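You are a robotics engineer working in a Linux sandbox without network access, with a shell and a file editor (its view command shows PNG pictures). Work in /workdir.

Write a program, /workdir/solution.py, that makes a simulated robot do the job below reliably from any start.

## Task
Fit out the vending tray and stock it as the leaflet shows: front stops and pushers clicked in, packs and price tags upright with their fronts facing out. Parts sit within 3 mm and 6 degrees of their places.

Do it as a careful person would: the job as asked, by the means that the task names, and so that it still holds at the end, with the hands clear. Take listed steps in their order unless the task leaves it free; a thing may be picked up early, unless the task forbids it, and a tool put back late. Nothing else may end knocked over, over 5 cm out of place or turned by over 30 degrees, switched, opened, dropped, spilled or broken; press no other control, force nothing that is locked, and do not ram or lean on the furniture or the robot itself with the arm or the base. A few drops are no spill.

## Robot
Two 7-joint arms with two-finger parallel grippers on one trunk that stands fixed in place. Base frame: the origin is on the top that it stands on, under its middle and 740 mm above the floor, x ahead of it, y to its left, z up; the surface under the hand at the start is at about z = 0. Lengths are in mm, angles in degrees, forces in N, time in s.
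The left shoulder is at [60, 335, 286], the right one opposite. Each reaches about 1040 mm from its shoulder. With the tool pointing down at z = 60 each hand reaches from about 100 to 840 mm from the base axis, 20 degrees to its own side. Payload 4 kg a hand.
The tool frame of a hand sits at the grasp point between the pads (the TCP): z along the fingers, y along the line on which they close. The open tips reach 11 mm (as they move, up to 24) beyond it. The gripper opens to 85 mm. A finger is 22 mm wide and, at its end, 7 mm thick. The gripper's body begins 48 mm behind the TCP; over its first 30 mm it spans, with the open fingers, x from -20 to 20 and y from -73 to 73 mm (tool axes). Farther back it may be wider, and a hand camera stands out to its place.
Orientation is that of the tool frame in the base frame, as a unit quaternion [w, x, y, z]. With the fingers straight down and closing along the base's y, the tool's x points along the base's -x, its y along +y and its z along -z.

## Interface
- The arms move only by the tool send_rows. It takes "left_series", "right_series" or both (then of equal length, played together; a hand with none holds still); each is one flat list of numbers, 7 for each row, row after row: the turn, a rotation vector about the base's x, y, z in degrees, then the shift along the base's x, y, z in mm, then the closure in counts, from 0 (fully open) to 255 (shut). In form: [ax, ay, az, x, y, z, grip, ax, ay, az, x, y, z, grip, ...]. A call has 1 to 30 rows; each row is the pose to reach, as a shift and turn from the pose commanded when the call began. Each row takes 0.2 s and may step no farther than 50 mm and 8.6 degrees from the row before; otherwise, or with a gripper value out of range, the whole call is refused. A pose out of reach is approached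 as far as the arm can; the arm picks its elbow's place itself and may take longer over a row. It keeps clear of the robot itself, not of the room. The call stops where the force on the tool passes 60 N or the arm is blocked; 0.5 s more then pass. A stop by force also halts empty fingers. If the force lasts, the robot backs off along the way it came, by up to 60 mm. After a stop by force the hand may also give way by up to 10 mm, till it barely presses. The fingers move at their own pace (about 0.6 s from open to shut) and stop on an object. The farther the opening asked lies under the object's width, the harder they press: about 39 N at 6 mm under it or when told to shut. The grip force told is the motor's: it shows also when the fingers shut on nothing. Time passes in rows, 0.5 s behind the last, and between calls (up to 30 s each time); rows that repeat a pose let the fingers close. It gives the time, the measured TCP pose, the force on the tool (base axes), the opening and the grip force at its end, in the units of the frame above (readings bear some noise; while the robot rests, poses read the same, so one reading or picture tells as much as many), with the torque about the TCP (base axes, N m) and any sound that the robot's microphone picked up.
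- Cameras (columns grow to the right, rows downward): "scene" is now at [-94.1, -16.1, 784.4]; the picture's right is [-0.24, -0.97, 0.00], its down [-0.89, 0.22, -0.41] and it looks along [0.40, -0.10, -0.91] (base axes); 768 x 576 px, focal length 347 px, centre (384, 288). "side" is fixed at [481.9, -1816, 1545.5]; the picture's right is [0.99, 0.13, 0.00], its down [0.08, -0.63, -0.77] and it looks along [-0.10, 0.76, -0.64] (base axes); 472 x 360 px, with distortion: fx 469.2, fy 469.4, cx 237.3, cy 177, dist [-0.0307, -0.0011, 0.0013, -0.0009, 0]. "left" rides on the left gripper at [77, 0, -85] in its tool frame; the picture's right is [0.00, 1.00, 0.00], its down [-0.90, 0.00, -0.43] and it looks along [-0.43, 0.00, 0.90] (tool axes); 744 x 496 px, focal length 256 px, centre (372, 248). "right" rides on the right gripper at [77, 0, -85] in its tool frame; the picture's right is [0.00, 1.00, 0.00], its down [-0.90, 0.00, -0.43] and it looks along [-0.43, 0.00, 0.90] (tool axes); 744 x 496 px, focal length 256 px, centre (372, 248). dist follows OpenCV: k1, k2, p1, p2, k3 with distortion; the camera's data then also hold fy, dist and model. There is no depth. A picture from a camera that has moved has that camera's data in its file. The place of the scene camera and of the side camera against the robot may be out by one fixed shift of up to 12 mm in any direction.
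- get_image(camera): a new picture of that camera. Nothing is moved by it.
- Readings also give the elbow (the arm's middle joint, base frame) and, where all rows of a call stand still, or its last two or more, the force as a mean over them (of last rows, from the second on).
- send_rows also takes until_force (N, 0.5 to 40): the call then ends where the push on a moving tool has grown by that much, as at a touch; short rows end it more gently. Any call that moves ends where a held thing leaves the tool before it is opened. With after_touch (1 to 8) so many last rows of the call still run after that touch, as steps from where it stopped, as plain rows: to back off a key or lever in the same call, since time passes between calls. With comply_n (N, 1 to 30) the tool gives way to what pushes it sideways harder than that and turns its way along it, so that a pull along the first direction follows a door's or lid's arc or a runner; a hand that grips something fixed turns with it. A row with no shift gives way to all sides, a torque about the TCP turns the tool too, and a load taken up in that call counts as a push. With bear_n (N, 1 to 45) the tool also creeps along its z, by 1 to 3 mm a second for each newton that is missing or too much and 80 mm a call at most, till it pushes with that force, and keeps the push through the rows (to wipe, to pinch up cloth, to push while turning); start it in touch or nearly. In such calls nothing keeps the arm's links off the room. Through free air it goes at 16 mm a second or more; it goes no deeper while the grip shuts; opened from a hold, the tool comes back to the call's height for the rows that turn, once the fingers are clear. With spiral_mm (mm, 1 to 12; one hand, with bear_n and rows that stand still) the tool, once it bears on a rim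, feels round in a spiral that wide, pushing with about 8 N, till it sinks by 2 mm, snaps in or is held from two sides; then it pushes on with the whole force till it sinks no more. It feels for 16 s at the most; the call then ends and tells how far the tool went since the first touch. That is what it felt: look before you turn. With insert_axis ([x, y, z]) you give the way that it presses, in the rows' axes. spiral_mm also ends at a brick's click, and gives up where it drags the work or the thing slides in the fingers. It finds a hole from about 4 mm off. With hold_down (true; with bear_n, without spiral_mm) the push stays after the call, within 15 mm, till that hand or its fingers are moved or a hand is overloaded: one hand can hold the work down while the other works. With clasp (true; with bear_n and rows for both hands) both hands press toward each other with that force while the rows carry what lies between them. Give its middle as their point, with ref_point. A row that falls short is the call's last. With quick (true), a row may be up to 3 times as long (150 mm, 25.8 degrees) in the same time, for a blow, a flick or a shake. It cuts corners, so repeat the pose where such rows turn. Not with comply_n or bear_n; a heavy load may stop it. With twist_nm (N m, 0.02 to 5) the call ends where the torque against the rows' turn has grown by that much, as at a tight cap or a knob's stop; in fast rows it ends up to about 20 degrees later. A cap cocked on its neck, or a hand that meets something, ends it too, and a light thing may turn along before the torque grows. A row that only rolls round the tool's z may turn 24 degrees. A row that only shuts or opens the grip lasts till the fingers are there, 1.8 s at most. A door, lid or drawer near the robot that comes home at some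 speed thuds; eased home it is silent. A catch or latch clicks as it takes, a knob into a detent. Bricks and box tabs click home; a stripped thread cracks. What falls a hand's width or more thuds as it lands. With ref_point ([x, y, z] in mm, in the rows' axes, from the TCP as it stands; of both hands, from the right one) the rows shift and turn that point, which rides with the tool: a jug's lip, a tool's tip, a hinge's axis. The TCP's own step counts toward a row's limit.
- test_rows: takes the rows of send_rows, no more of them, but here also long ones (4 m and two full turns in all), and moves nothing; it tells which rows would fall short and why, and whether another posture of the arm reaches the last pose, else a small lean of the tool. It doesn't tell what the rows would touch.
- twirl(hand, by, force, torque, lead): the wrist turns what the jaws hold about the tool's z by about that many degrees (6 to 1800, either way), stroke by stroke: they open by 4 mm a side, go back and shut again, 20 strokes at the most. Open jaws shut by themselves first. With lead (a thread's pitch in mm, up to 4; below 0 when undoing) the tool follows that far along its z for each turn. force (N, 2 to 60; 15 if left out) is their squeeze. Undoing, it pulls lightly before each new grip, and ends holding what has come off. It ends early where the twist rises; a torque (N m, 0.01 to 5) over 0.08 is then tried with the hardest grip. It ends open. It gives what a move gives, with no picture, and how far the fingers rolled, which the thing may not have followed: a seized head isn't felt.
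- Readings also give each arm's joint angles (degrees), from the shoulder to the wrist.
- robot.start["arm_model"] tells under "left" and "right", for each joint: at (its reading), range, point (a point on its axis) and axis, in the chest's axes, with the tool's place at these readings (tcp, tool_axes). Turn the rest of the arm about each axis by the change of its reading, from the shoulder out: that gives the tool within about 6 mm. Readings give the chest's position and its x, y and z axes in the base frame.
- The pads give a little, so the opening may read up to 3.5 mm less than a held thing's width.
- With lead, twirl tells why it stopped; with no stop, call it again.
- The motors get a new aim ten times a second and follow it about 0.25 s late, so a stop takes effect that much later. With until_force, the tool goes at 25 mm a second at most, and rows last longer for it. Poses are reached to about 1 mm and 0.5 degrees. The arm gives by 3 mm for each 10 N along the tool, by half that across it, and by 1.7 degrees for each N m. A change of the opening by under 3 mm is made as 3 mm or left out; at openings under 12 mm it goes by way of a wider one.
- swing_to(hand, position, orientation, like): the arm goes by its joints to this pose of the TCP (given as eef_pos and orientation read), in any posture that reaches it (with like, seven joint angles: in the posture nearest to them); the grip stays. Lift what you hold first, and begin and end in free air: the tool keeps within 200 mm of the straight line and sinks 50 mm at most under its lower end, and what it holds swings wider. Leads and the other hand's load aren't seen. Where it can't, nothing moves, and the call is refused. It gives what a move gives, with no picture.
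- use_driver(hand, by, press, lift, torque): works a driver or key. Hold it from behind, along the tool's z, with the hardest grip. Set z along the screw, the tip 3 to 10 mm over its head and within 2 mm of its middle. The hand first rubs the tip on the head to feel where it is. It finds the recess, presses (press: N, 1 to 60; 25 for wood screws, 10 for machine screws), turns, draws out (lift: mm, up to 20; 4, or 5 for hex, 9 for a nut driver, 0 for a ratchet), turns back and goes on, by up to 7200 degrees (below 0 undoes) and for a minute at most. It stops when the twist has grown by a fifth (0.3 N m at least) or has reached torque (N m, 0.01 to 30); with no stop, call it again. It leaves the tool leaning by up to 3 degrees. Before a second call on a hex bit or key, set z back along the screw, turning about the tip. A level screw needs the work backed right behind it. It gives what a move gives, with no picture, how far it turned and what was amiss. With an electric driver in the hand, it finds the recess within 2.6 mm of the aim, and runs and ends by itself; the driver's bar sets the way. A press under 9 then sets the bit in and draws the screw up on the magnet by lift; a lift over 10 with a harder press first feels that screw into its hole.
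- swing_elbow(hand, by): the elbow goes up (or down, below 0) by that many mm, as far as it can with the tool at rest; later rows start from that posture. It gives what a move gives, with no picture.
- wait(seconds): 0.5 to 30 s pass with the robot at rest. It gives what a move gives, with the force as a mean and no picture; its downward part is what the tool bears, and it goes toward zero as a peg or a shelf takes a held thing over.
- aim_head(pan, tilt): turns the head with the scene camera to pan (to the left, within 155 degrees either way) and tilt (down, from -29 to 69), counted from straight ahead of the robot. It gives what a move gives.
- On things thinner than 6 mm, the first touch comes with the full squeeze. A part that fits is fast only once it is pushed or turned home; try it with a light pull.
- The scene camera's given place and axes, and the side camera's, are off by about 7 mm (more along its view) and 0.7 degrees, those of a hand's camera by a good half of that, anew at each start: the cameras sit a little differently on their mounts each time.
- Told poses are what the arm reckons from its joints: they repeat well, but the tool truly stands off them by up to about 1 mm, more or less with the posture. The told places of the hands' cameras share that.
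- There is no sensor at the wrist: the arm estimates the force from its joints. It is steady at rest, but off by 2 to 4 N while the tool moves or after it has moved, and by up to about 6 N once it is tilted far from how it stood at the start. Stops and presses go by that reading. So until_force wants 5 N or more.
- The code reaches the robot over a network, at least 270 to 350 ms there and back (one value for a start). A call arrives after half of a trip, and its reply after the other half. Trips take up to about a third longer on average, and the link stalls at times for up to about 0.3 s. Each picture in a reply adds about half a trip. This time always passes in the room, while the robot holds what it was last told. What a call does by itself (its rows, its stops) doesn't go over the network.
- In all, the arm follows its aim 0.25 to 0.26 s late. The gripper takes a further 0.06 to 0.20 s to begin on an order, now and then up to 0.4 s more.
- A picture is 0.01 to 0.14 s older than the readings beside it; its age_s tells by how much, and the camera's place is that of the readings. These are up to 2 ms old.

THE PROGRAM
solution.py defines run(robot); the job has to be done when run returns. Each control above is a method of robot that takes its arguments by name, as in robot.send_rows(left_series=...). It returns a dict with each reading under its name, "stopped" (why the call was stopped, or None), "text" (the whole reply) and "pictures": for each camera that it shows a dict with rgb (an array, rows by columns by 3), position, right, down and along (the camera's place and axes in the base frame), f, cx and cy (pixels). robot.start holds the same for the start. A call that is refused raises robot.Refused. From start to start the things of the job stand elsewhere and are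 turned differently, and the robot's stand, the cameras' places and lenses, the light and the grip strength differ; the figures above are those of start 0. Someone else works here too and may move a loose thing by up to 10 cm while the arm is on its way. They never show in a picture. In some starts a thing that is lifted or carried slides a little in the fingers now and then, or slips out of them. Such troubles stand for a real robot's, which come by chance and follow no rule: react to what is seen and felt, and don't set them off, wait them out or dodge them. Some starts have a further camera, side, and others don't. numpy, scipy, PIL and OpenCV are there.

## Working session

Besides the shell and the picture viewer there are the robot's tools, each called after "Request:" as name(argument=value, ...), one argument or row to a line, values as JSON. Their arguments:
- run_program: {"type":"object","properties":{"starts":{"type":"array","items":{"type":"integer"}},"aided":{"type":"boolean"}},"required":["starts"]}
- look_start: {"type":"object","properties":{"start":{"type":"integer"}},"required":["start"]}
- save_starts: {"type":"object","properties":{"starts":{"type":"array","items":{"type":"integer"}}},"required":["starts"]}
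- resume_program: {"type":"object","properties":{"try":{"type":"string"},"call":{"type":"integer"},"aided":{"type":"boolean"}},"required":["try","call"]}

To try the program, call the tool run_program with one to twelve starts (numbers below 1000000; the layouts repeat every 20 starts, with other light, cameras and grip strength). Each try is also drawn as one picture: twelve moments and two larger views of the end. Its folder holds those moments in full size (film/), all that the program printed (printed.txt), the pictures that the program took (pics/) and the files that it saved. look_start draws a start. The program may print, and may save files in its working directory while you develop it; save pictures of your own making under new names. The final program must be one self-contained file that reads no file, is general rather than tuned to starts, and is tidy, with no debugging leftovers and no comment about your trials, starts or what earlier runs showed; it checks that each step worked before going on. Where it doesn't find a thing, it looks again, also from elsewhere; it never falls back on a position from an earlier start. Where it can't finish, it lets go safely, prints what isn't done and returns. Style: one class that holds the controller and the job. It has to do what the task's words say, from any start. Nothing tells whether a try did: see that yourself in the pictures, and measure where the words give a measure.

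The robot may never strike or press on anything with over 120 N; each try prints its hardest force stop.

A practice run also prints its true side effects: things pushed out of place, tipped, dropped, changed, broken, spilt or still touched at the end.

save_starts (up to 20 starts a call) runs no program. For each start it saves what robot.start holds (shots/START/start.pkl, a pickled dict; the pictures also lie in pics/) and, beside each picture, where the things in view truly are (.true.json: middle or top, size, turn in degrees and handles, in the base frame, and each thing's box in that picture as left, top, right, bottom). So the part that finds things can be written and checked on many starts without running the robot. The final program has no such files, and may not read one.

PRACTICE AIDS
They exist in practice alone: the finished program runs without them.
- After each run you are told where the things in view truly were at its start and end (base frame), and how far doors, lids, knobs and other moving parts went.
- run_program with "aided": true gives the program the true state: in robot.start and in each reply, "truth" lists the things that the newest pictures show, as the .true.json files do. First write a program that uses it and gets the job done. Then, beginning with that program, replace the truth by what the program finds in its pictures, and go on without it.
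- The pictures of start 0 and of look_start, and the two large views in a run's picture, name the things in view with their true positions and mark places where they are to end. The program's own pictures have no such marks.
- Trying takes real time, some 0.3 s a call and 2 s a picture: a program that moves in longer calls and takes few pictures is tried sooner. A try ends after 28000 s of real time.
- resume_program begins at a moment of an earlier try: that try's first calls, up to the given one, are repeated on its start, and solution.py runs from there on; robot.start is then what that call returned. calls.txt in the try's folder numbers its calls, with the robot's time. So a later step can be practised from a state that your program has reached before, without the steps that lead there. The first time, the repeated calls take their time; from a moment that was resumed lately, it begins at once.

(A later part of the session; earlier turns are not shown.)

Request:
run_program(
  starts=[122,123,126,127,128,130,131,132,133,134,137,139],
)

```text
start 122: the program ran to its end; ended at 1138 s after 558 calls; force stops 0; side effects: none; picture: runs/021_start122/film.png
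truly, at the start (base frame, mm): lane divider middle [398.0, 211.0, 24.0], turned -90.0 degrees; lane divider middle [398.0, 177.0, 24.0], turned -90.0 degrees; lane divider middle [398.0, 143.0, 24.0], turned -90.0 degrees; lane divider middle [412.0, 69.0, 5.0], turned -90.0 degrees; price tag middle [463.0, -175.0, 20.0], turned -90.0 degrees; small battery pack middle [156.0, -217.0, 37.0], turned -53.0 degrees; small battery pack middle [197.0, -388.0, 37.0], turned -52.0 degrees; price tag middle [463.0, -25.0, 20.0], turned -90.0 degrees; wall charger pack middle [403.0, -480.0, 53.0], turned -79.0 degrees; price tag middle [463.0, -100.0, 20.0], turned -90.0 degrees; data cable pack middle [471.0, -294.0, 37.0], turned -149.0 degrees; data cable pack middle [390.0, -391.0, 37.0], turned 126.0 degrees; front stop middle [165.0, -2.0, 3.0], turned 11.0 degrees; lane pusher middle [344.0, 324.0, 25.0], turned -115.0 degrees; front stop middle [159.0, 74.0, 15.0], turned -78.0 degrees; lane pusher middle [500.0, 252.0, 25.0], turned -108.0 degrees
truly, at the end (base frame, mm): lane divider middle [326.0, -200.0, 32.0], turned 90.0 degrees; lane divider middle [328.0, -60.0, 32.0], turned -90.0 degrees; lane divider middle [326.0, -140.0, 32.0], turned 90.0 degrees; lane divider middle [327.0, 0.0, 32.0], turned -90.0 degrees; price tag middle [234.0, -29.0, 28.0], turned -90.0 degrees; small battery pack middle [314.0, -30.0, 49.0], turned -91.0 degrees; small battery pack middle [286.0, -30.0, 49.0], turned -90.0 degrees; price tag middle [234.0, -99.0, 28.0], turned -90.0 degrees; wall charger pack middle [300.0, -100.0, 65.0], turned -90.0 degrees; price tag middle [234.0, -169.0, 28.0], turned -90.0 degrees; data cable pack middle [313.0, -170.0, 49.0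], turned -90.0 degrees; data cable pack middle [285.0, -170.0, 49.0], turned -90.0 degrees; front stop middle [263.0, -170.0, 27.0], turned -90.0 degrees; lane pusher middle [341.0, -100.0, 37.0], turned -90.0 degrees; front stop middle [263.0, -30.0, 27.0], turned -90.0 degrees; front stop middle [263.0, -100.0, 27.0], turned -90.0 degrees
orange pusher at x 6, y -70: the pusher left the hand
The tray is fitted out and stocked.
cpu 231 clock 1137.4

start 123: the program ran to its end; ended at 1313 s after 606 calls; force stops 0; side effects: none; picture: runs/021_start123/film.png
truly, at the start (base frame, mm): lane divider middle [330.0, 193.0, 20.0], turned -87.0 degrees; lane divider middle [348.0, 127.0, 24.0], turned -90.0 degrees; lane divider middle [346.0, 22.0, 20.0], turned -91.0 degrees; lane divider middle [348.0, 59.0, 24.0], turned -90.0 degrees; price tag middle [413.0, -225.0, 20.0], turned -90.0 degrees; small battery pack middle [198.0, -377.0, 37.0], turned 170.0 degrees; small battery pack middle [143.0, -384.0, 37.0], turned -90.0 degrees; price tag middle [413.0, -75.0, 20.0], turned -90.0 degrees; wall charger pack middle [443.0, -496.0, 53.0], turned -80.0 degrees; price tag middle [413.0, -150.0, 20.0], turned -90.0 degrees; data cable pack middle [322.0, -377.0, 37.0], turned -110.0 degrees; data cable pack middle [226.0, -464.0, 37.0], turned -113.0 degrees; front stop middle [135.0, 31.0, 15.0], turned -85.0 degrees; lane pusher middle [290.0, 275.0, 25.0], turned -95.0 degrees; front stop middle [212.0, 98.0, 3.0], turned -1.0 degrees; lane pusher middle [380.0, 286.0, 25.0], turned -74.0 degrees
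truly, at the end (base frame, mm): lane divider middle [277.0, -50.0, 32.0], turned -90.0 degrees; lane divider middle [278.0, -250.0, 32.0], turned -90.0 degrees; lane divider middle [277.0, -190.0, 32.0], turned 90.0 degrees; lane divider middle [277.0, -110.0, 32.0], turned -90.0 degrees; price tag middle [185.0, -79.0, 28.0], turned -90.0 degrees; small battery pack middle [265.0, -80.0, 49.0], turned -90.0 degrees; small battery pack middle [237.0, -80.0, 49.0], turned -90.0 degrees; price tag middle [185.0, -150.0, 28.0], turned -90.0 degrees; wall charger pack middle [250.0, -149.0, 65.0], turned -90.0 degrees; price tag middle [185.0, -219.0, 28.0], turned -89.0 degrees; data cable pack middle [264.0, -219.0, 49.0], turned -90.0 degrees; data cable pack middle [237.0, -219.0, 49.0], turned -90.0 degrees; front stop middle [213.0, -80.0, 27.0], turned -90.0 degrees; lane pusher middle [291.0, -150.0, 37.0], turned -90.0 degrees; front stop middle [213.0, -150.0, 27.0], turned -90.0 degrees; lane pusher middle [291.0, -80.0, 37.0], turned -90.0 degrees
white divider at x -8, y -40: the divider left the hand
white divider at x -8, y -40: the divider left the hand
orange pusher at x 6, y -70: the pusher left the hand
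The tray is fitted out and stocked.
cpu 296 clock 1313.3

start 126: the program ran to its end; ended at 1048 s after 503 calls; force stops 0; side effects: none; picture: runs/021_start126/film.png
truly, at the start (base frame, mm): lane divider middle [429.0, 298.0, 20.0], turned -91.0 degrees; lane divider middle [398.0, 227.0, 24.0], turned -90.0 degrees; lane divider middle [398.0, 193.0, 24.0], turned -90.0 degrees; lane divider middle [398.0, 159.0, 24.0], turned -90.0 degrees; price tag middle [463.0, -125.0, 20.0], turned -90.0 degrees; small battery pack middle [146.0, -172.0, 37.0], turned -108.0 degrees; small battery pack middle [254.0, -281.0, 37.0], turned -94.0 degrees; price tag middle [463.0, 25.0, 20.0], turned -90.0 degrees; wall charger pack middle [432.0, -344.0, 53.0], turned -107.0 degrees; price tag middle [463.0, -50.0, 20.0], turned -90.0 degrees; data cable pack middle [428.0, -248.0, 37.0], turned -58.0 degrees; data cable pack middle [298.0, -370.0, 37.0], turned -84.0 degrees; front stop middle [237.0, 144.0, 3.0], turned -156.0 degrees; lane pusher middle [236.0, 317.0, 25.0], turned -82.0 degrees; front stop middle [219.0, 249.0, 15.0], turned -82.0 degrees; lane pusher middle [421.0, 376.0, 25.0], turned -66.0 degrees
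truly, at the end (base frame, mm): lane divider middle [327.0, 50.0, 32.0], turned 90.0 degrees; lane divider middle [327.0, -10.0, 32.0], turned 90.0 degrees; lane divider middle [327.0, -90.0, 32.0], turned 90.0 degrees; lane divider middle [327.0, -150.0, 32.0], turned 90.0 degrees; price tag middle [235.0, 21.0, 28.0], turned -90.0 degrees; small battery pack middle [287.0, 20.0, 49.0], turned -90.0 degrees; small battery pack middle [314.0, 20.0, 49.0], turned -90.0 degrees; price tag middle [235.0, -50.0, 28.0], turned -90.0 degrees; wall charger pack middle [300.0, -50.0, 65.0], turned -90.0 degrees; price tag middle [234.0, -120.0, 28.0], turned -90.0 degrees; data cable pack middle [314.0, -119.0, 49.0], turned -90.0 degrees; data cable pack middle [285.0, -120.0, 49.0], turned -90.0 degrees; front stop middle [263.0, -50.0, 27.0], turned -90.0 degrees; lane pusher middle [341.0, -50.0, 37.0], turned -91.0 degrees; front stop middle [263.0, 20.0, 27.0], turned -90.0 degrees; lane pusher middle [341.0, 20.0, 37.0], turned -90.0 degrees
The tray is fitted out and stocked.
cpu 218 clock 1047.9

start 127: the program ran to its end; ended at 1256 s after 567 calls; force stops 0; side effects: none; picture: runs/021_start127/film.png
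truly, at the start (base frame, mm): lane divider middle [410.0, 249.0, 2.0], turned 73.0 degrees; lane divider middle [398.0, 177.0, 24.0], turned -90.0 degrees; lane divider middle [398.0, 143.0, 24.0], turned -90.0 degrees; lane divider middle [398.0, 109.0, 24.0], turned -90.0 degrees; price tag middle [463.0, -175.0, 20.0], turned -90.0 degrees; small battery pack middle [236.0, -325.0, 37.0], turned -79.0 degrees; small battery pack middle [290.0, -349.0, 37.0], turned -110.0 degrees; price tag middle [463.0, -25.0, 20.0], turned -90.0 degrees; wall charger pack middle [351.0, -503.0, 53.0], turned -96.0 degrees; price tag middle [463.0, -100.0, 20.0], turned -90.0 degrees; data cable pack middle [388.0, -330.0, 37.0], turned -84.0 degrees; data cable pack middle [455.0, -322.0, 37.0], turned -117.0 degrees; front stop middle [171.0, 67.0, 3.0], turned -109.0 degrees; lane pusher middle [238.0, 320.0, 25.0], turned -70.0 degrees; front stop middle [262.0, 203.0, 15.0], turned -74.0 degrees; lane pusher middle [572.0, 175.0, 25.0], turned -114.0 degrees
truly, at the end (base frame, mm): lane divider middle [327.0, 0.0, 32.0], turned 90.0 degrees; lane divider middle [327.0, -60.0, 32.0], turned 90.0 degrees; lane divider middle [327.0, -200.0, 32.0], turned -90.0 degrees; lane divider middle [327.0, -140.0, 32.0], turned 90.0 degrees; price tag middle [235.0, -31.0, 28.0], turned -90.0 degrees; small battery pack middle [312.0, -30.0, 49.0], turned -91.0 degrees; small battery pack middle [285.0, -30.0, 49.0], turned -90.0 degrees; price tag middle [235.0, -100.0, 28.0], turned -90.0 degrees; wall charger pack middle [299.0, -100.0, 65.0], turned -90.0 degrees; price tag middle [235.0, -171.0, 28.0], turned -90.0 degrees; data cable pack middle [313.0, -170.0, 49.0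], turned -90.0 degrees; data cable pack middle [286.0, -169.0, 49.0], turned -90.0 degrees; front stop middle [263.0, -171.0, 27.0], turned -90.0 degrees; lane pusher middle [341.0, -101.0, 37.0], turned -90.0 degrees; front stop middle [263.0, -31.0, 27.0], turned -90.0 degrees; front stop middle [263.0, -101.0, 27.0], turned -90.0 degrees
orange pusher at x 6, y -70: the pusher left the hand
red large pack at x -36, y 0: the large pack left the hand
The tray is fitted out and stocked.
cpu 290 clock 1256.1

start 128: the program ran to its end; ended at 997 s after 483 calls; force stops 0; side effects: none; picture: runs/021_start128/film.png
truly, at the start (base frame, mm): lane divider middle [401.0, 402.0, 2.0], turned 87.0 degrees; lane divider middle [398.0, 327.0, 24.0], turned -90.0 degrees; lane divider middle [398.0, 293.0, 24.0], turned -90.0 degrees; lane divider middle [398.0, 259.0, 24.0], turned -90.0 degrees; price tag middle [463.0, -25.0, 20.0], turned -90.0 degrees; small battery pack middle [202.0, -166.0, 37.0], turned -120.0 degrees; small battery pack middle [286.0, -185.0, 37.0], turned -90.0 degrees; price tag middle [463.0, 125.0, 20.0], turned -90.0 degrees; wall charger pack middle [424.0, -213.0, 53.0], turned -84.0 degrees; price tag middle [463.0, 50.0, 20.0], turned -90.0 degrees; data cable pack middle [335.0, -162.0, 37.0], turned -88.0 degrees; data cable pack middle [342.0, -257.0, 37.0], turned -106.0 degrees; front stop middle [208.0, 252.0, 15.0], turned -80.0 degrees; lane pusher middle [367.0, 462.0, 25.0], turned -87.0 degrees; front stop middle [154.0, 297.0, 15.0], turned -112.0 degrees; lane pusher middle [435.0, 445.0, 25.0], turned -86.0 degrees
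truly, at the end (base frame, mm): lane divider middle [327.0, 150.0, 32.0], turned 90.0 degrees; lane divider middle [327.0, 90.0, 32.0], turned 90.0 degrees; lane divider middle [328.0, 10.0, 32.0], turned -90.0 degrees; lane divider middle [328.0, -50.0, 32.0], turned -90.0 degrees; price tag middle [235.0, 120.0, 28.0], turned -90.0 degrees; small battery pack middle [284.0, 120.0, 49.0], turned -90.0 degrees; small battery pack middle [314.0, 120.0, 49.0], turned -90.0 degrees; price tag middle [235.0, 50.0, 28.0], turned -90.0 degrees; wall charger pack middle [301.0, 50.0, 65.0], turned -90.0 degrees; price tag middle [235.0, -20.0, 28.0], turned -90.0 degrees; data cable pack middle [314.0, -20.0, 49.0], turned -90.0 degrees; data cable pack middle [287.0, -20.0, 49.0], turned -90.0 degrees; front stop middle [263.0, 50.0, 27.0], turned -90.0 degrees; lane pusher middle [341.0, 50.0, 37.0], turned -90.0 degrees; front stop middle [263.0, -20.0, 27.0], turned -90.0 degrees; lane pusher middle [341.0, 120.0, 37.0], turned -90.0 degrees
The tray is fitted out and stocked.
cpu 219 clock 996.6

start 130: the program ran to its end; ended at 1138 s after 536 calls; force stops 0; side effects: none; picture: runs/021_start130/film.png
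truly, at the start (base frame, mm): lane divider middle [348.0, 261.0, 24.0], turned -90.0 degrees; lane divider middle [348.0, 227.0, 24.0], turned -90.0 degrees; lane divider middle [348.0, 193.0, 24.0], turned -90.0 degrees; lane divider middle [348.0, 159.0, 24.0], turned -90.0 degrees; price tag middle [413.0, -125.0, 20.0], turned -90.0 degrees; small battery pack middle [108.0, -128.0, 37.0], turned -66.0 degrees; small battery pack middle [173.0, -340.0, 37.0], turned -77.0 degrees; price tag middle [413.0, 25.0, 20.0], turned -90.0 degrees; wall charger pack middle [403.0, -391.0, 53.0], turned -102.0 degrees; price tag middle [413.0, -50.0, 20.0], turned -90.0 degrees; data cable pack middle [276.0, -254.0, 37.0], turned -91.0 degrees; data cable pack middle [386.0, -309.0, 37.0], turned -68.0 degrees; front stop middle [251.0, 121.0, 4.0], turned -39.0 degrees; lane pusher middle [429.0, 345.0, 25.0], turned -79.0 degrees; front stop middle [178.0, 277.0, 15.0], turned -60.0 degrees; lane pusher middle [498.0, 270.0, 25.0], turned -96.0 degrees
truly, at the end (base frame, mm): lane divider middle [277.0, 49.0, 32.0], turned -90.0 degrees; lane divider middle [277.0, -11.0, 32.0], turned -90.0 degrees; lane divider middle [277.0, -90.0, 32.0], turned -90.0 degrees; lane divider middle [277.0, -151.0, 32.0], turned -90.0 degrees; price tag middle [185.0, 19.0, 28.0], turned -90.0 degrees; small battery pack middle [264.0, 20.0, 49.0], turned -90.0 degrees; small battery pack middle [238.0, 20.0, 49.0], turned -90.0 degrees; price tag middle [185.0, -50.0, 28.0], turned -90.0 degrees; wall charger pack middle [249.0, -51.0, 65.0], turned -90.0 degrees; price tag middle [184.0, -120.0, 28.0], turned -90.0 degrees; data cable pack middle [264.0, -120.0, 49.0],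 turned -90.0 degrees; data cable pack middle [235.0, -120.0, 49.0], turned -90.0 degrees; front stop middle [213.0, -120.0, 27.0], turned -90.0 degrees; lane pusher middle [291.0, -50.0, 37.0], turned -90.0 degrees; front stop middle [213.0, -50.0, 27.0], turned -90.0 degrees; lane pusher middle [291.0, 20.0, 37.0], turned -90.0 degrees
blue front stop at x -72, y 0: the front stop left the hand
The tray is fitted out and stocked.
cpu 253 clock 1137.7

start 131: the program ran to its end; ended at 1158 s after 542 calls; force stops 0; side effects: none; picture: runs/021_start131/film.png
truly, at the start (base frame, mm): lane divider middle [422.0, 300.0, 20.0], turned -90.0 degrees; lane divider middle [398.0, 227.0, 24.0], turned -90.0 degrees; lane divider middle [398.0, 193.0, 24.0], turned -90.0 degrees; lane divider middle [398.0, 159.0, 24.0], turned -90.0 degrees; price tag middle [463.0, -125.0, 20.0], turned -90.0 degrees; small battery pack middle [260.0, -267.0, 37.0], turned -133.0 degrees; small battery pack middle [145.0, -347.0, 37.0], turned -101.0 degrees; price tag middle [463.0, 25.0, 20.0], turned -90.0 degrees; wall charger pack middle [442.0, -368.0, 53.0], turned -95.0 degrees; price tag middle [463.0, -50.0, 20.0], turned -90.0 degrees; data cable pack middle [456.0, -238.0, 37.0], turned 143.0 degrees; data cable pack middle [249.0, -355.0, 37.0], turned -91.0 degrees; front stop middle [244.0, 159.0, 3.0], turned 25.0 degrees; lane pusher middle [375.0, 349.0, 25.0], turned -101.0 degrees; front stop middle [142.0, 228.0, 15.0], turned -119.0 degrees; lane pusher middle [503.0, 361.0, 25.0], turned -91.0 degrees
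truly, at the end (base frame, mm): lane divider middle [327.0, -150.0, 32.0], turned 90.0 degrees; lane divider middle [328.0, 49.0, 32.0], turned -90.0 degrees; lane divider middle [327.0, -10.0, 32.0], turned -90.0 degrees; lane divider middle [328.0, -90.0, 32.0], turned -90.0 degrees; price tag middle [235.0, 20.0, 28.0], turned -90.0 degrees; small battery pack middle [312.0, 19.0, 49.0], turned -90.0 degrees; small battery pack middle [286.0, 20.0, 49.0], turned -90.0 degrees; price tag middle [235.0, -50.0, 28.0], turned -90.0 degrees; wall charger pack middle [300.0, -51.0, 65.0], turned -90.0 degrees; price tag middle [235.0, -120.0, 28.0], turned -90.0 degrees; data cable pack middle [286.0, -120.0, 49.0], turned -90.0 degrees; data cable pack middle [314.0, -120.0, 49.0], turned -90.0 degrees; front stop middle [263.0, -120.0, 27.0], turned -90.0 degrees; lane pusher middle [341.0, -50.0, 37.0], turned -90.0 degrees; front stop middle [263.0, -50.0, 27.0], turned -90.0 degrees; front stop middle [263.0, 20.0, 27.0], turned -90.0 degrees
teal small pack at x -22, y -70: the small pack left the hand
The tray is fitted out and stocked.
cpu 282 clock 1157.5

start 132: the program ran to its end; ended at 1084 s after 511 calls; force stops 0; side effects: none; picture: runs/021_start132/film.png
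truly, at the start (base frame, mm): lane divider middle [298.0, 287.0, 20.0], turned -94.0 degrees; lane divider middle [298.0, 227.0, 24.0], turned -90.0 degrees; lane divider middle [298.0, 193.0, 24.0], turned -90.0 degrees; lane divider middle [338.0, 122.0, 20.0], turned -91.0 degrees; price tag middle [363.0, -125.0, 20.0], turned -90.0 degrees; small battery pack middle [115.0, -251.0, 37.0], turned -112.0 degrees; small battery pack middle [303.0, -301.0, 37.0], turned -98.0 degrees; price tag middle [363.0, 25.0, 20.0], turned -90.0 degrees; wall charger pack middle [354.0, -427.0, 53.0], turned -102.0 degrees; price tag middle [363.0, -50.0, 20.0], turned -90.0 degrees; data cable pack middle [339.0, -227.0, 37.0], turned -149.0 degrees; data cable pack middle [160.0, -324.0, 37.0], turned -58.0 degrees; front stop middle [161.0, 164.0, 15.0], turned -104.0 degrees; lane pusher middle [135.0, 239.0, 25.0], turned -74.0 degrees; front stop middle [183.0, 296.0, 15.0], turned -103.0 degrees; lane pusher middle [447.0, 251.0, 25.0], turned -102.0 degrees
truly, at the end (base frame, mm): lane divider middle [227.0, 49.0, 32.0], turned -90.0 degrees; lane divider middle [227.0, -11.0, 32.0], turned -90.0 degrees; lane divider middle [227.0, -91.0, 32.0], turned -90.0 degrees; lane divider middle [227.0, -150.0, 32.0], turned 90.0 degrees; price tag middle [134.0, 19.0, 28.0], turned -90.0 degrees; small battery pack middle [186.0, 20.0, 49.0], turned -89.0 degrees; small battery pack middle [213.0, 19.0, 49.0], turned -90.0 degrees; price tag middle [135.0, -50.0, 28.0], turned -90.0 degrees; wall charger pack middle [200.0, -50.0, 65.0], turned -90.0 degrees; price tag middle [135.0, -121.0, 28.0], turned -90.0 degrees; data cable pack middle [213.0, -121.0, 49.0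], turned -90.0 degrees; data cable pack middle [184.0, -121.0, 49.0], turned -90.0 degrees; front stop middle [163.0, 19.0, 27.0], turned -89.0 degrees; lane pusher middle [240.0, -51.0, 37.0], turned -90.0 degrees; front stop middle [163.0, -51.0, 27.0], turned -89.0 degrees; lane pusher middle [240.0, 19.0, 37.0], turned -89.0 degrees
The tray is fitted out and stocked.
cpu 224 clock 1083.7

start 133: the program ran to its end; ended at 1131 s after 547 calls; force stops 0; side effects: none; picture: runs/021_start133/film.png
truly, at the start (base frame, mm): lane divider middle [405.0, 285.0, 20.0], turned -87.0 degrees; lane divider middle [412.0, 261.0, 24.0], turned -90.0 degrees; lane divider middle [398.0, 193.0, 24.0], turned -90.0 degrees; lane divider middle [403.0, 130.0, 20.0], turned -91.0 degrees; price tag middle [463.0, -125.0, 20.0], turned -90.0 degrees; small battery pack middle [215.0, -260.0, 37.0], turned -110.0 degrees; small battery pack middle [248.0, -370.0, 37.0], turned -101.0 degrees; price tag middle [463.0, 25.0, 20.0], turned -90.0 degrees; wall charger pack middle [437.0, -358.0, 53.0], turned -106.0 degrees; price tag middle [463.0, -50.0, 20.0], turned -90.0 degrees; data cable pack middle [438.0, -260.0, 37.0], turned -88.0 degrees; data cable pack middle [312.0, -279.0, 37.0], turned -1.0 degrees; front stop middle [186.0, 102.0, 15.0], turned -93.0 degrees; lane pusher middle [336.0, 337.0, 25.0], turned -86.0 degrees; front stop middle [271.0, 218.0, 15.0], turned -79.0 degrees; lane pusher middle [385.0, 374.0, 25.0], turned -72.0 degrees
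truly, at the end (base frame, mm): lane divider middle [327.0, 49.0, 32.0], turned -90.0 degrees; lane divider middle [327.0, -10.0, 32.0], turned -90.0 degrees; lane divider middle [328.0, -90.0, 32.0], turned -90.0 degrees; lane divider middle [327.0, -151.0, 32.0], turned 90.0 degrees; price tag middle [234.0, 20.0, 28.0], turned -90.0 degrees; small battery pack middle [313.0, 19.0, 49.0], turned -90.0 degrees; small battery pack middle [285.0, 19.0, 49.0], turned -90.0 degrees; price tag middle [235.0, -50.0, 28.0], turned -90.0 degrees; wall charger pack middle [299.0, -51.0, 65.0], turned -89.0 degrees; price tag middle [235.0, -121.0, 28.0], turned -90.0 degrees; data cable pack middle [286.0, -120.0, 49.0], turned -90.0 degrees; data cable pack middle [314.0, -120.0, 49.0], turned -90.0 degrees; front stop middle [263.0, 20.0, 27.0], turned -90.0 degrees; front stop middle [263.0, -50.0, 27.0], turned -89.0 degrees; front stop middle [263.0, -120.0, 27.0], turned -89.0 degrees
orange pusher at x 6, y -70: the pusher left the hand
red large pack at x -36, y 0: the large pack left the hand
red large pack at x -36, y 0: the large pack left the hand
The tray is fitted out and stocked.
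cpu 287 clock 1130.7

start 134: the program ran to its end; ended at 1066 s after 498 calls; force stops 0; side effects: none; picture: runs/021_start134/film.png
truly, at the start (base frame, mm): lane divider middle [298.0, 261.0, 24.0], turned -90.0 degrees; lane divider middle [298.0, 227.0, 24.0], turned -90.0 degrees; lane divider middle [298.0, 193.0, 24.0], turned -90.0 degrees; lane divider middle [275.0, 121.0, 20.0], turned -99.0 degrees; price tag middle [363.0, -125.0, 20.0], turned -90.0 degrees; small battery pack middle [63.0, -194.0, 37.0], turned -112.0 degrees; small battery pack middle [178.0, -306.0, 37.0], turned -73.0 degrees; price tag middle [363.0, 25.0, 20.0], turned -90.0 degrees; wall charger pack middle [397.0, -452.0, 53.0], turned -30.0 degrees; price tag middle [363.0, -50.0, 20.0], turned -90.0 degrees; data cable pack middle [260.0, -273.0, 37.0], turned -171.0 degrees; data cable pack middle [280.0, -394.0, 37.0], turned -72.0 degrees; front stop middle [147.0, 157.0, 3.0], turned -155.0 degrees; lane pusher middle [282.0, 361.0, 25.0], turned -86.0 degrees; front stop middle [40.0, 136.0, 15.0], turned -109.0 degrees; lane pusher middle [409.0, 334.0, 25.0], turned -75.0 degrees
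truly, at the end (base frame, mm): lane divider middle [227.0, 50.0, 32.0], turned -90.0 degrees; lane divider middle [228.0, -10.0, 32.0], turned -90.0 degrees; lane divider middle [228.0, -90.0, 32.0], turned -90.0 degrees; lane divider middle [227.0, -150.0, 32.0], turned 90.0 degrees; price tag middle [135.0, 20.0, 28.0], turned -90.0 degrees; small battery pack middle [214.0, 20.0, 49.0], turned -90.0 degrees; small battery pack middle [186.0, 20.0, 49.0], turned -90.0 degrees; price tag middle [135.0, -51.0, 28.0], turned -90.0 degrees; wall charger pack middle [201.0, -50.0, 65.0], turned -90.0 degrees; price tag middle [134.0, -120.0, 28.0], turned -90.0 degrees; data cable pack middle [213.0, -120.0, 49.0], turned -90.0 degrees; data cable pack middle [185.0, -120.0, 49.0], turned -90.0 degrees; front stop middle [163.0, -50.0, 27.0], turned -90.0 degrees; lane pusher middle [241.0, -50.0, 37.0], turned -90.0 degrees; front stop middle [163.0, 20.0, 27.0], turned -89.0 degrees; lane pusher middle [241.0, 20.0, 37.0], turned -90.0 degrees
blue front stop at x -72, y -70: no clear way for the left hand
The tray is fitted out and stocked.
cpu 221 clock 1066.1

start 137: the program ran to its end; ended at 1120 s after 517 calls; force stops 0; side effects: none; picture: runs/021_start137/film.png
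truly, at the start (base frame, mm): lane divider middle [349.0, 333.0, 20.0], turned -90.0 degrees; lane divider middle [348.0, 277.0, 24.0], turned -90.0 degrees; lane divider middle [348.0, 243.0, 24.0], turned -90.0 degrees; lane divider middle [359.0, 168.0, 5.0], turned -90.0 degrees; price tag middle [413.0, -75.0, 20.0], turned -90.0 degrees; small battery pack middle [145.0, -199.0, 37.0], turned -85.0 degrees; small battery pack middle [142.0, -266.0, 37.0], turned -150.0 degrees; price tag middle [413.0, 75.0, 20.0], turned -90.0 degrees; wall charger pack middle [459.0, -379.0, 53.0], turned 31.0 degrees; price tag middle [413.0, 0.0, 20.0], turned -90.0 degrees; data cable pack middle [234.0, -212.0, 37.0], turned -74.0 degrees; data cable pack middle [306.0, -214.0, 37.0], turned -82.0 degrees; front stop middle [114.0, 84.0, 3.0], turned -81.0 degrees; lane pusher middle [325.0, 415.0, 25.0], turned -84.0 degrees; front stop middle [167.0, 211.0, 15.0], turned -87.0 degrees; lane pusher middle [461.0, 296.0, 25.0], turned -98.0 degrees
truly, at the end (base frame, mm): lane divider middle [277.0, 39.0, 32.0], turned -90.0 degrees; lane divider middle [278.0, -41.0, 32.0], turned -90.0 degrees; lane divider middle [277.0, -100.0, 32.0], turned -90.0 degrees; lane divider middle [277.0, 100.0, 32.0], turned -90.0 degrees; price tag middle [185.0, 70.0, 28.0], turned -89.0 degrees; small battery pack middle [264.0, 70.0, 49.0], turned -90.0 degrees; small battery pack middle [237.0, 70.0, 49.0], turned -90.0 degrees; price tag middle [185.0, 0.0, 28.0], turned -90.0 degrees; wall charger pack middle [250.0, 0.0, 65.0], turned -90.0 degrees; price tag middle [185.0, -70.0, 28.0], turned -90.0 degrees; data cable pack middle [235.0, -70.0, 49.0], turned -90.0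 degrees; data cable pack middle [264.0, -70.0, 49.0], turned -90.0 degrees; front stop middle [214.0, 0.0, 27.0], turned -90.0 degrees; lane pusher middle [291.0, 0.0, 37.0], turned -90.0 degrees; front stop middle [214.0, 70.0, 27.0], turned -90.0 degrees; lane pusher middle [291.0, 70.0, 37.0], turned -90.0 degrees
The tray is fitted out and stocked.
cpu 226 clock 1119.5

start 139: the program ran to its end; ended at 1195 s after 538 calls; force stops 0; side effects: none; picture: runs/021_start139/film.png
truly, at the start (base frame, mm): lane divider middle [462.0, 297.0, 2.0], turned 100.0 degrees; lane divider middle [398.0, 227.0, 24.0], turned -90.0 degrees; lane divider middle [398.0, 193.0, 24.0], turned -90.0 degrees; lane divider middle [398.0, 131.0, 20.0], turned -84.0 degrees; price tag middle [463.0, -125.0, 20.0], turned -90.0 degrees; small battery pack middle [162.0, -187.0, 37.0], turned -138.0 degrees; small battery pack middle [165.0, -344.0, 37.0], turned -58.0 degrees; price tag middle [463.0, 25.0, 20.0], turned -90.0 degrees; wall charger pack middle [393.0, -454.0, 53.0], turned -56.0 degrees; price tag middle [463.0, -50.0, 20.0], turned -90.0 degrees; data cable pack middle [402.0, -284.0, 37.0], turned -14.0 degrees; data cable pack middle [241.0, -325.0, 37.0], turned 175.0 degrees; front stop middle [151.0, 59.0, 3.0], turned -150.0 degrees; lane pusher middle [359.0, 359.0, 25.0], turned -88.0 degrees; front stop middle [163.0, 205.0, 15.0], turned -90.0 degrees; lane pusher middle [419.0, 367.0, 25.0], turned -118.0 degrees
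truly, at the end (base frame, mm): lane divider middle [328.0, 50.0, 32.0], turned 90.0 degrees; lane divider middle [328.0, -11.0, 32.0], turned -90.0 degrees; lane divider middle [328.0, -90.0, 32.0], turned 90.0 degrees; lane divider middle [327.0, -150.0, 32.0], turned -90.0 degrees; price tag middle [235.0, 21.0, 28.0], turned -90.0 degrees; small battery pack middle [314.0, 18.0, 49.0], turned -90.0 degrees; small battery pack middle [286.0, 20.0, 49.0], turned -90.0 degrees; price tag middle [235.0, -50.0, 28.0], turned -90.0 degrees; wall charger pack middle [301.0, -51.0, 65.0], turned -90.0 degrees; price tag middle [235.0, -120.0, 28.0], turned -90.0 degrees; data cable pack middle [314.0, -120.0, 49.0], turned -90.0 degrees; data cable pack middle [285.0, -120.0, 49.0], turned -90.0 degrees; front stop middle [263.0, -120.0, 27.0], turned -90.0 degrees; lane pusher middle [341.0, -120.0, 37.0], turned -90.0 degrees; front stop middle [264.0, -50.0, 27.0], turned -90.0 degrees; lane pusher middle [341.0, -50.0, 37.0], turned -90.0 degrees
white divider at x -8, y -40: the divider left the hand
orange pusher at x 6, y 0: the pusher left the hand
The tray is fitted out and stocked.
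cpu 291 clock 1194.7
```

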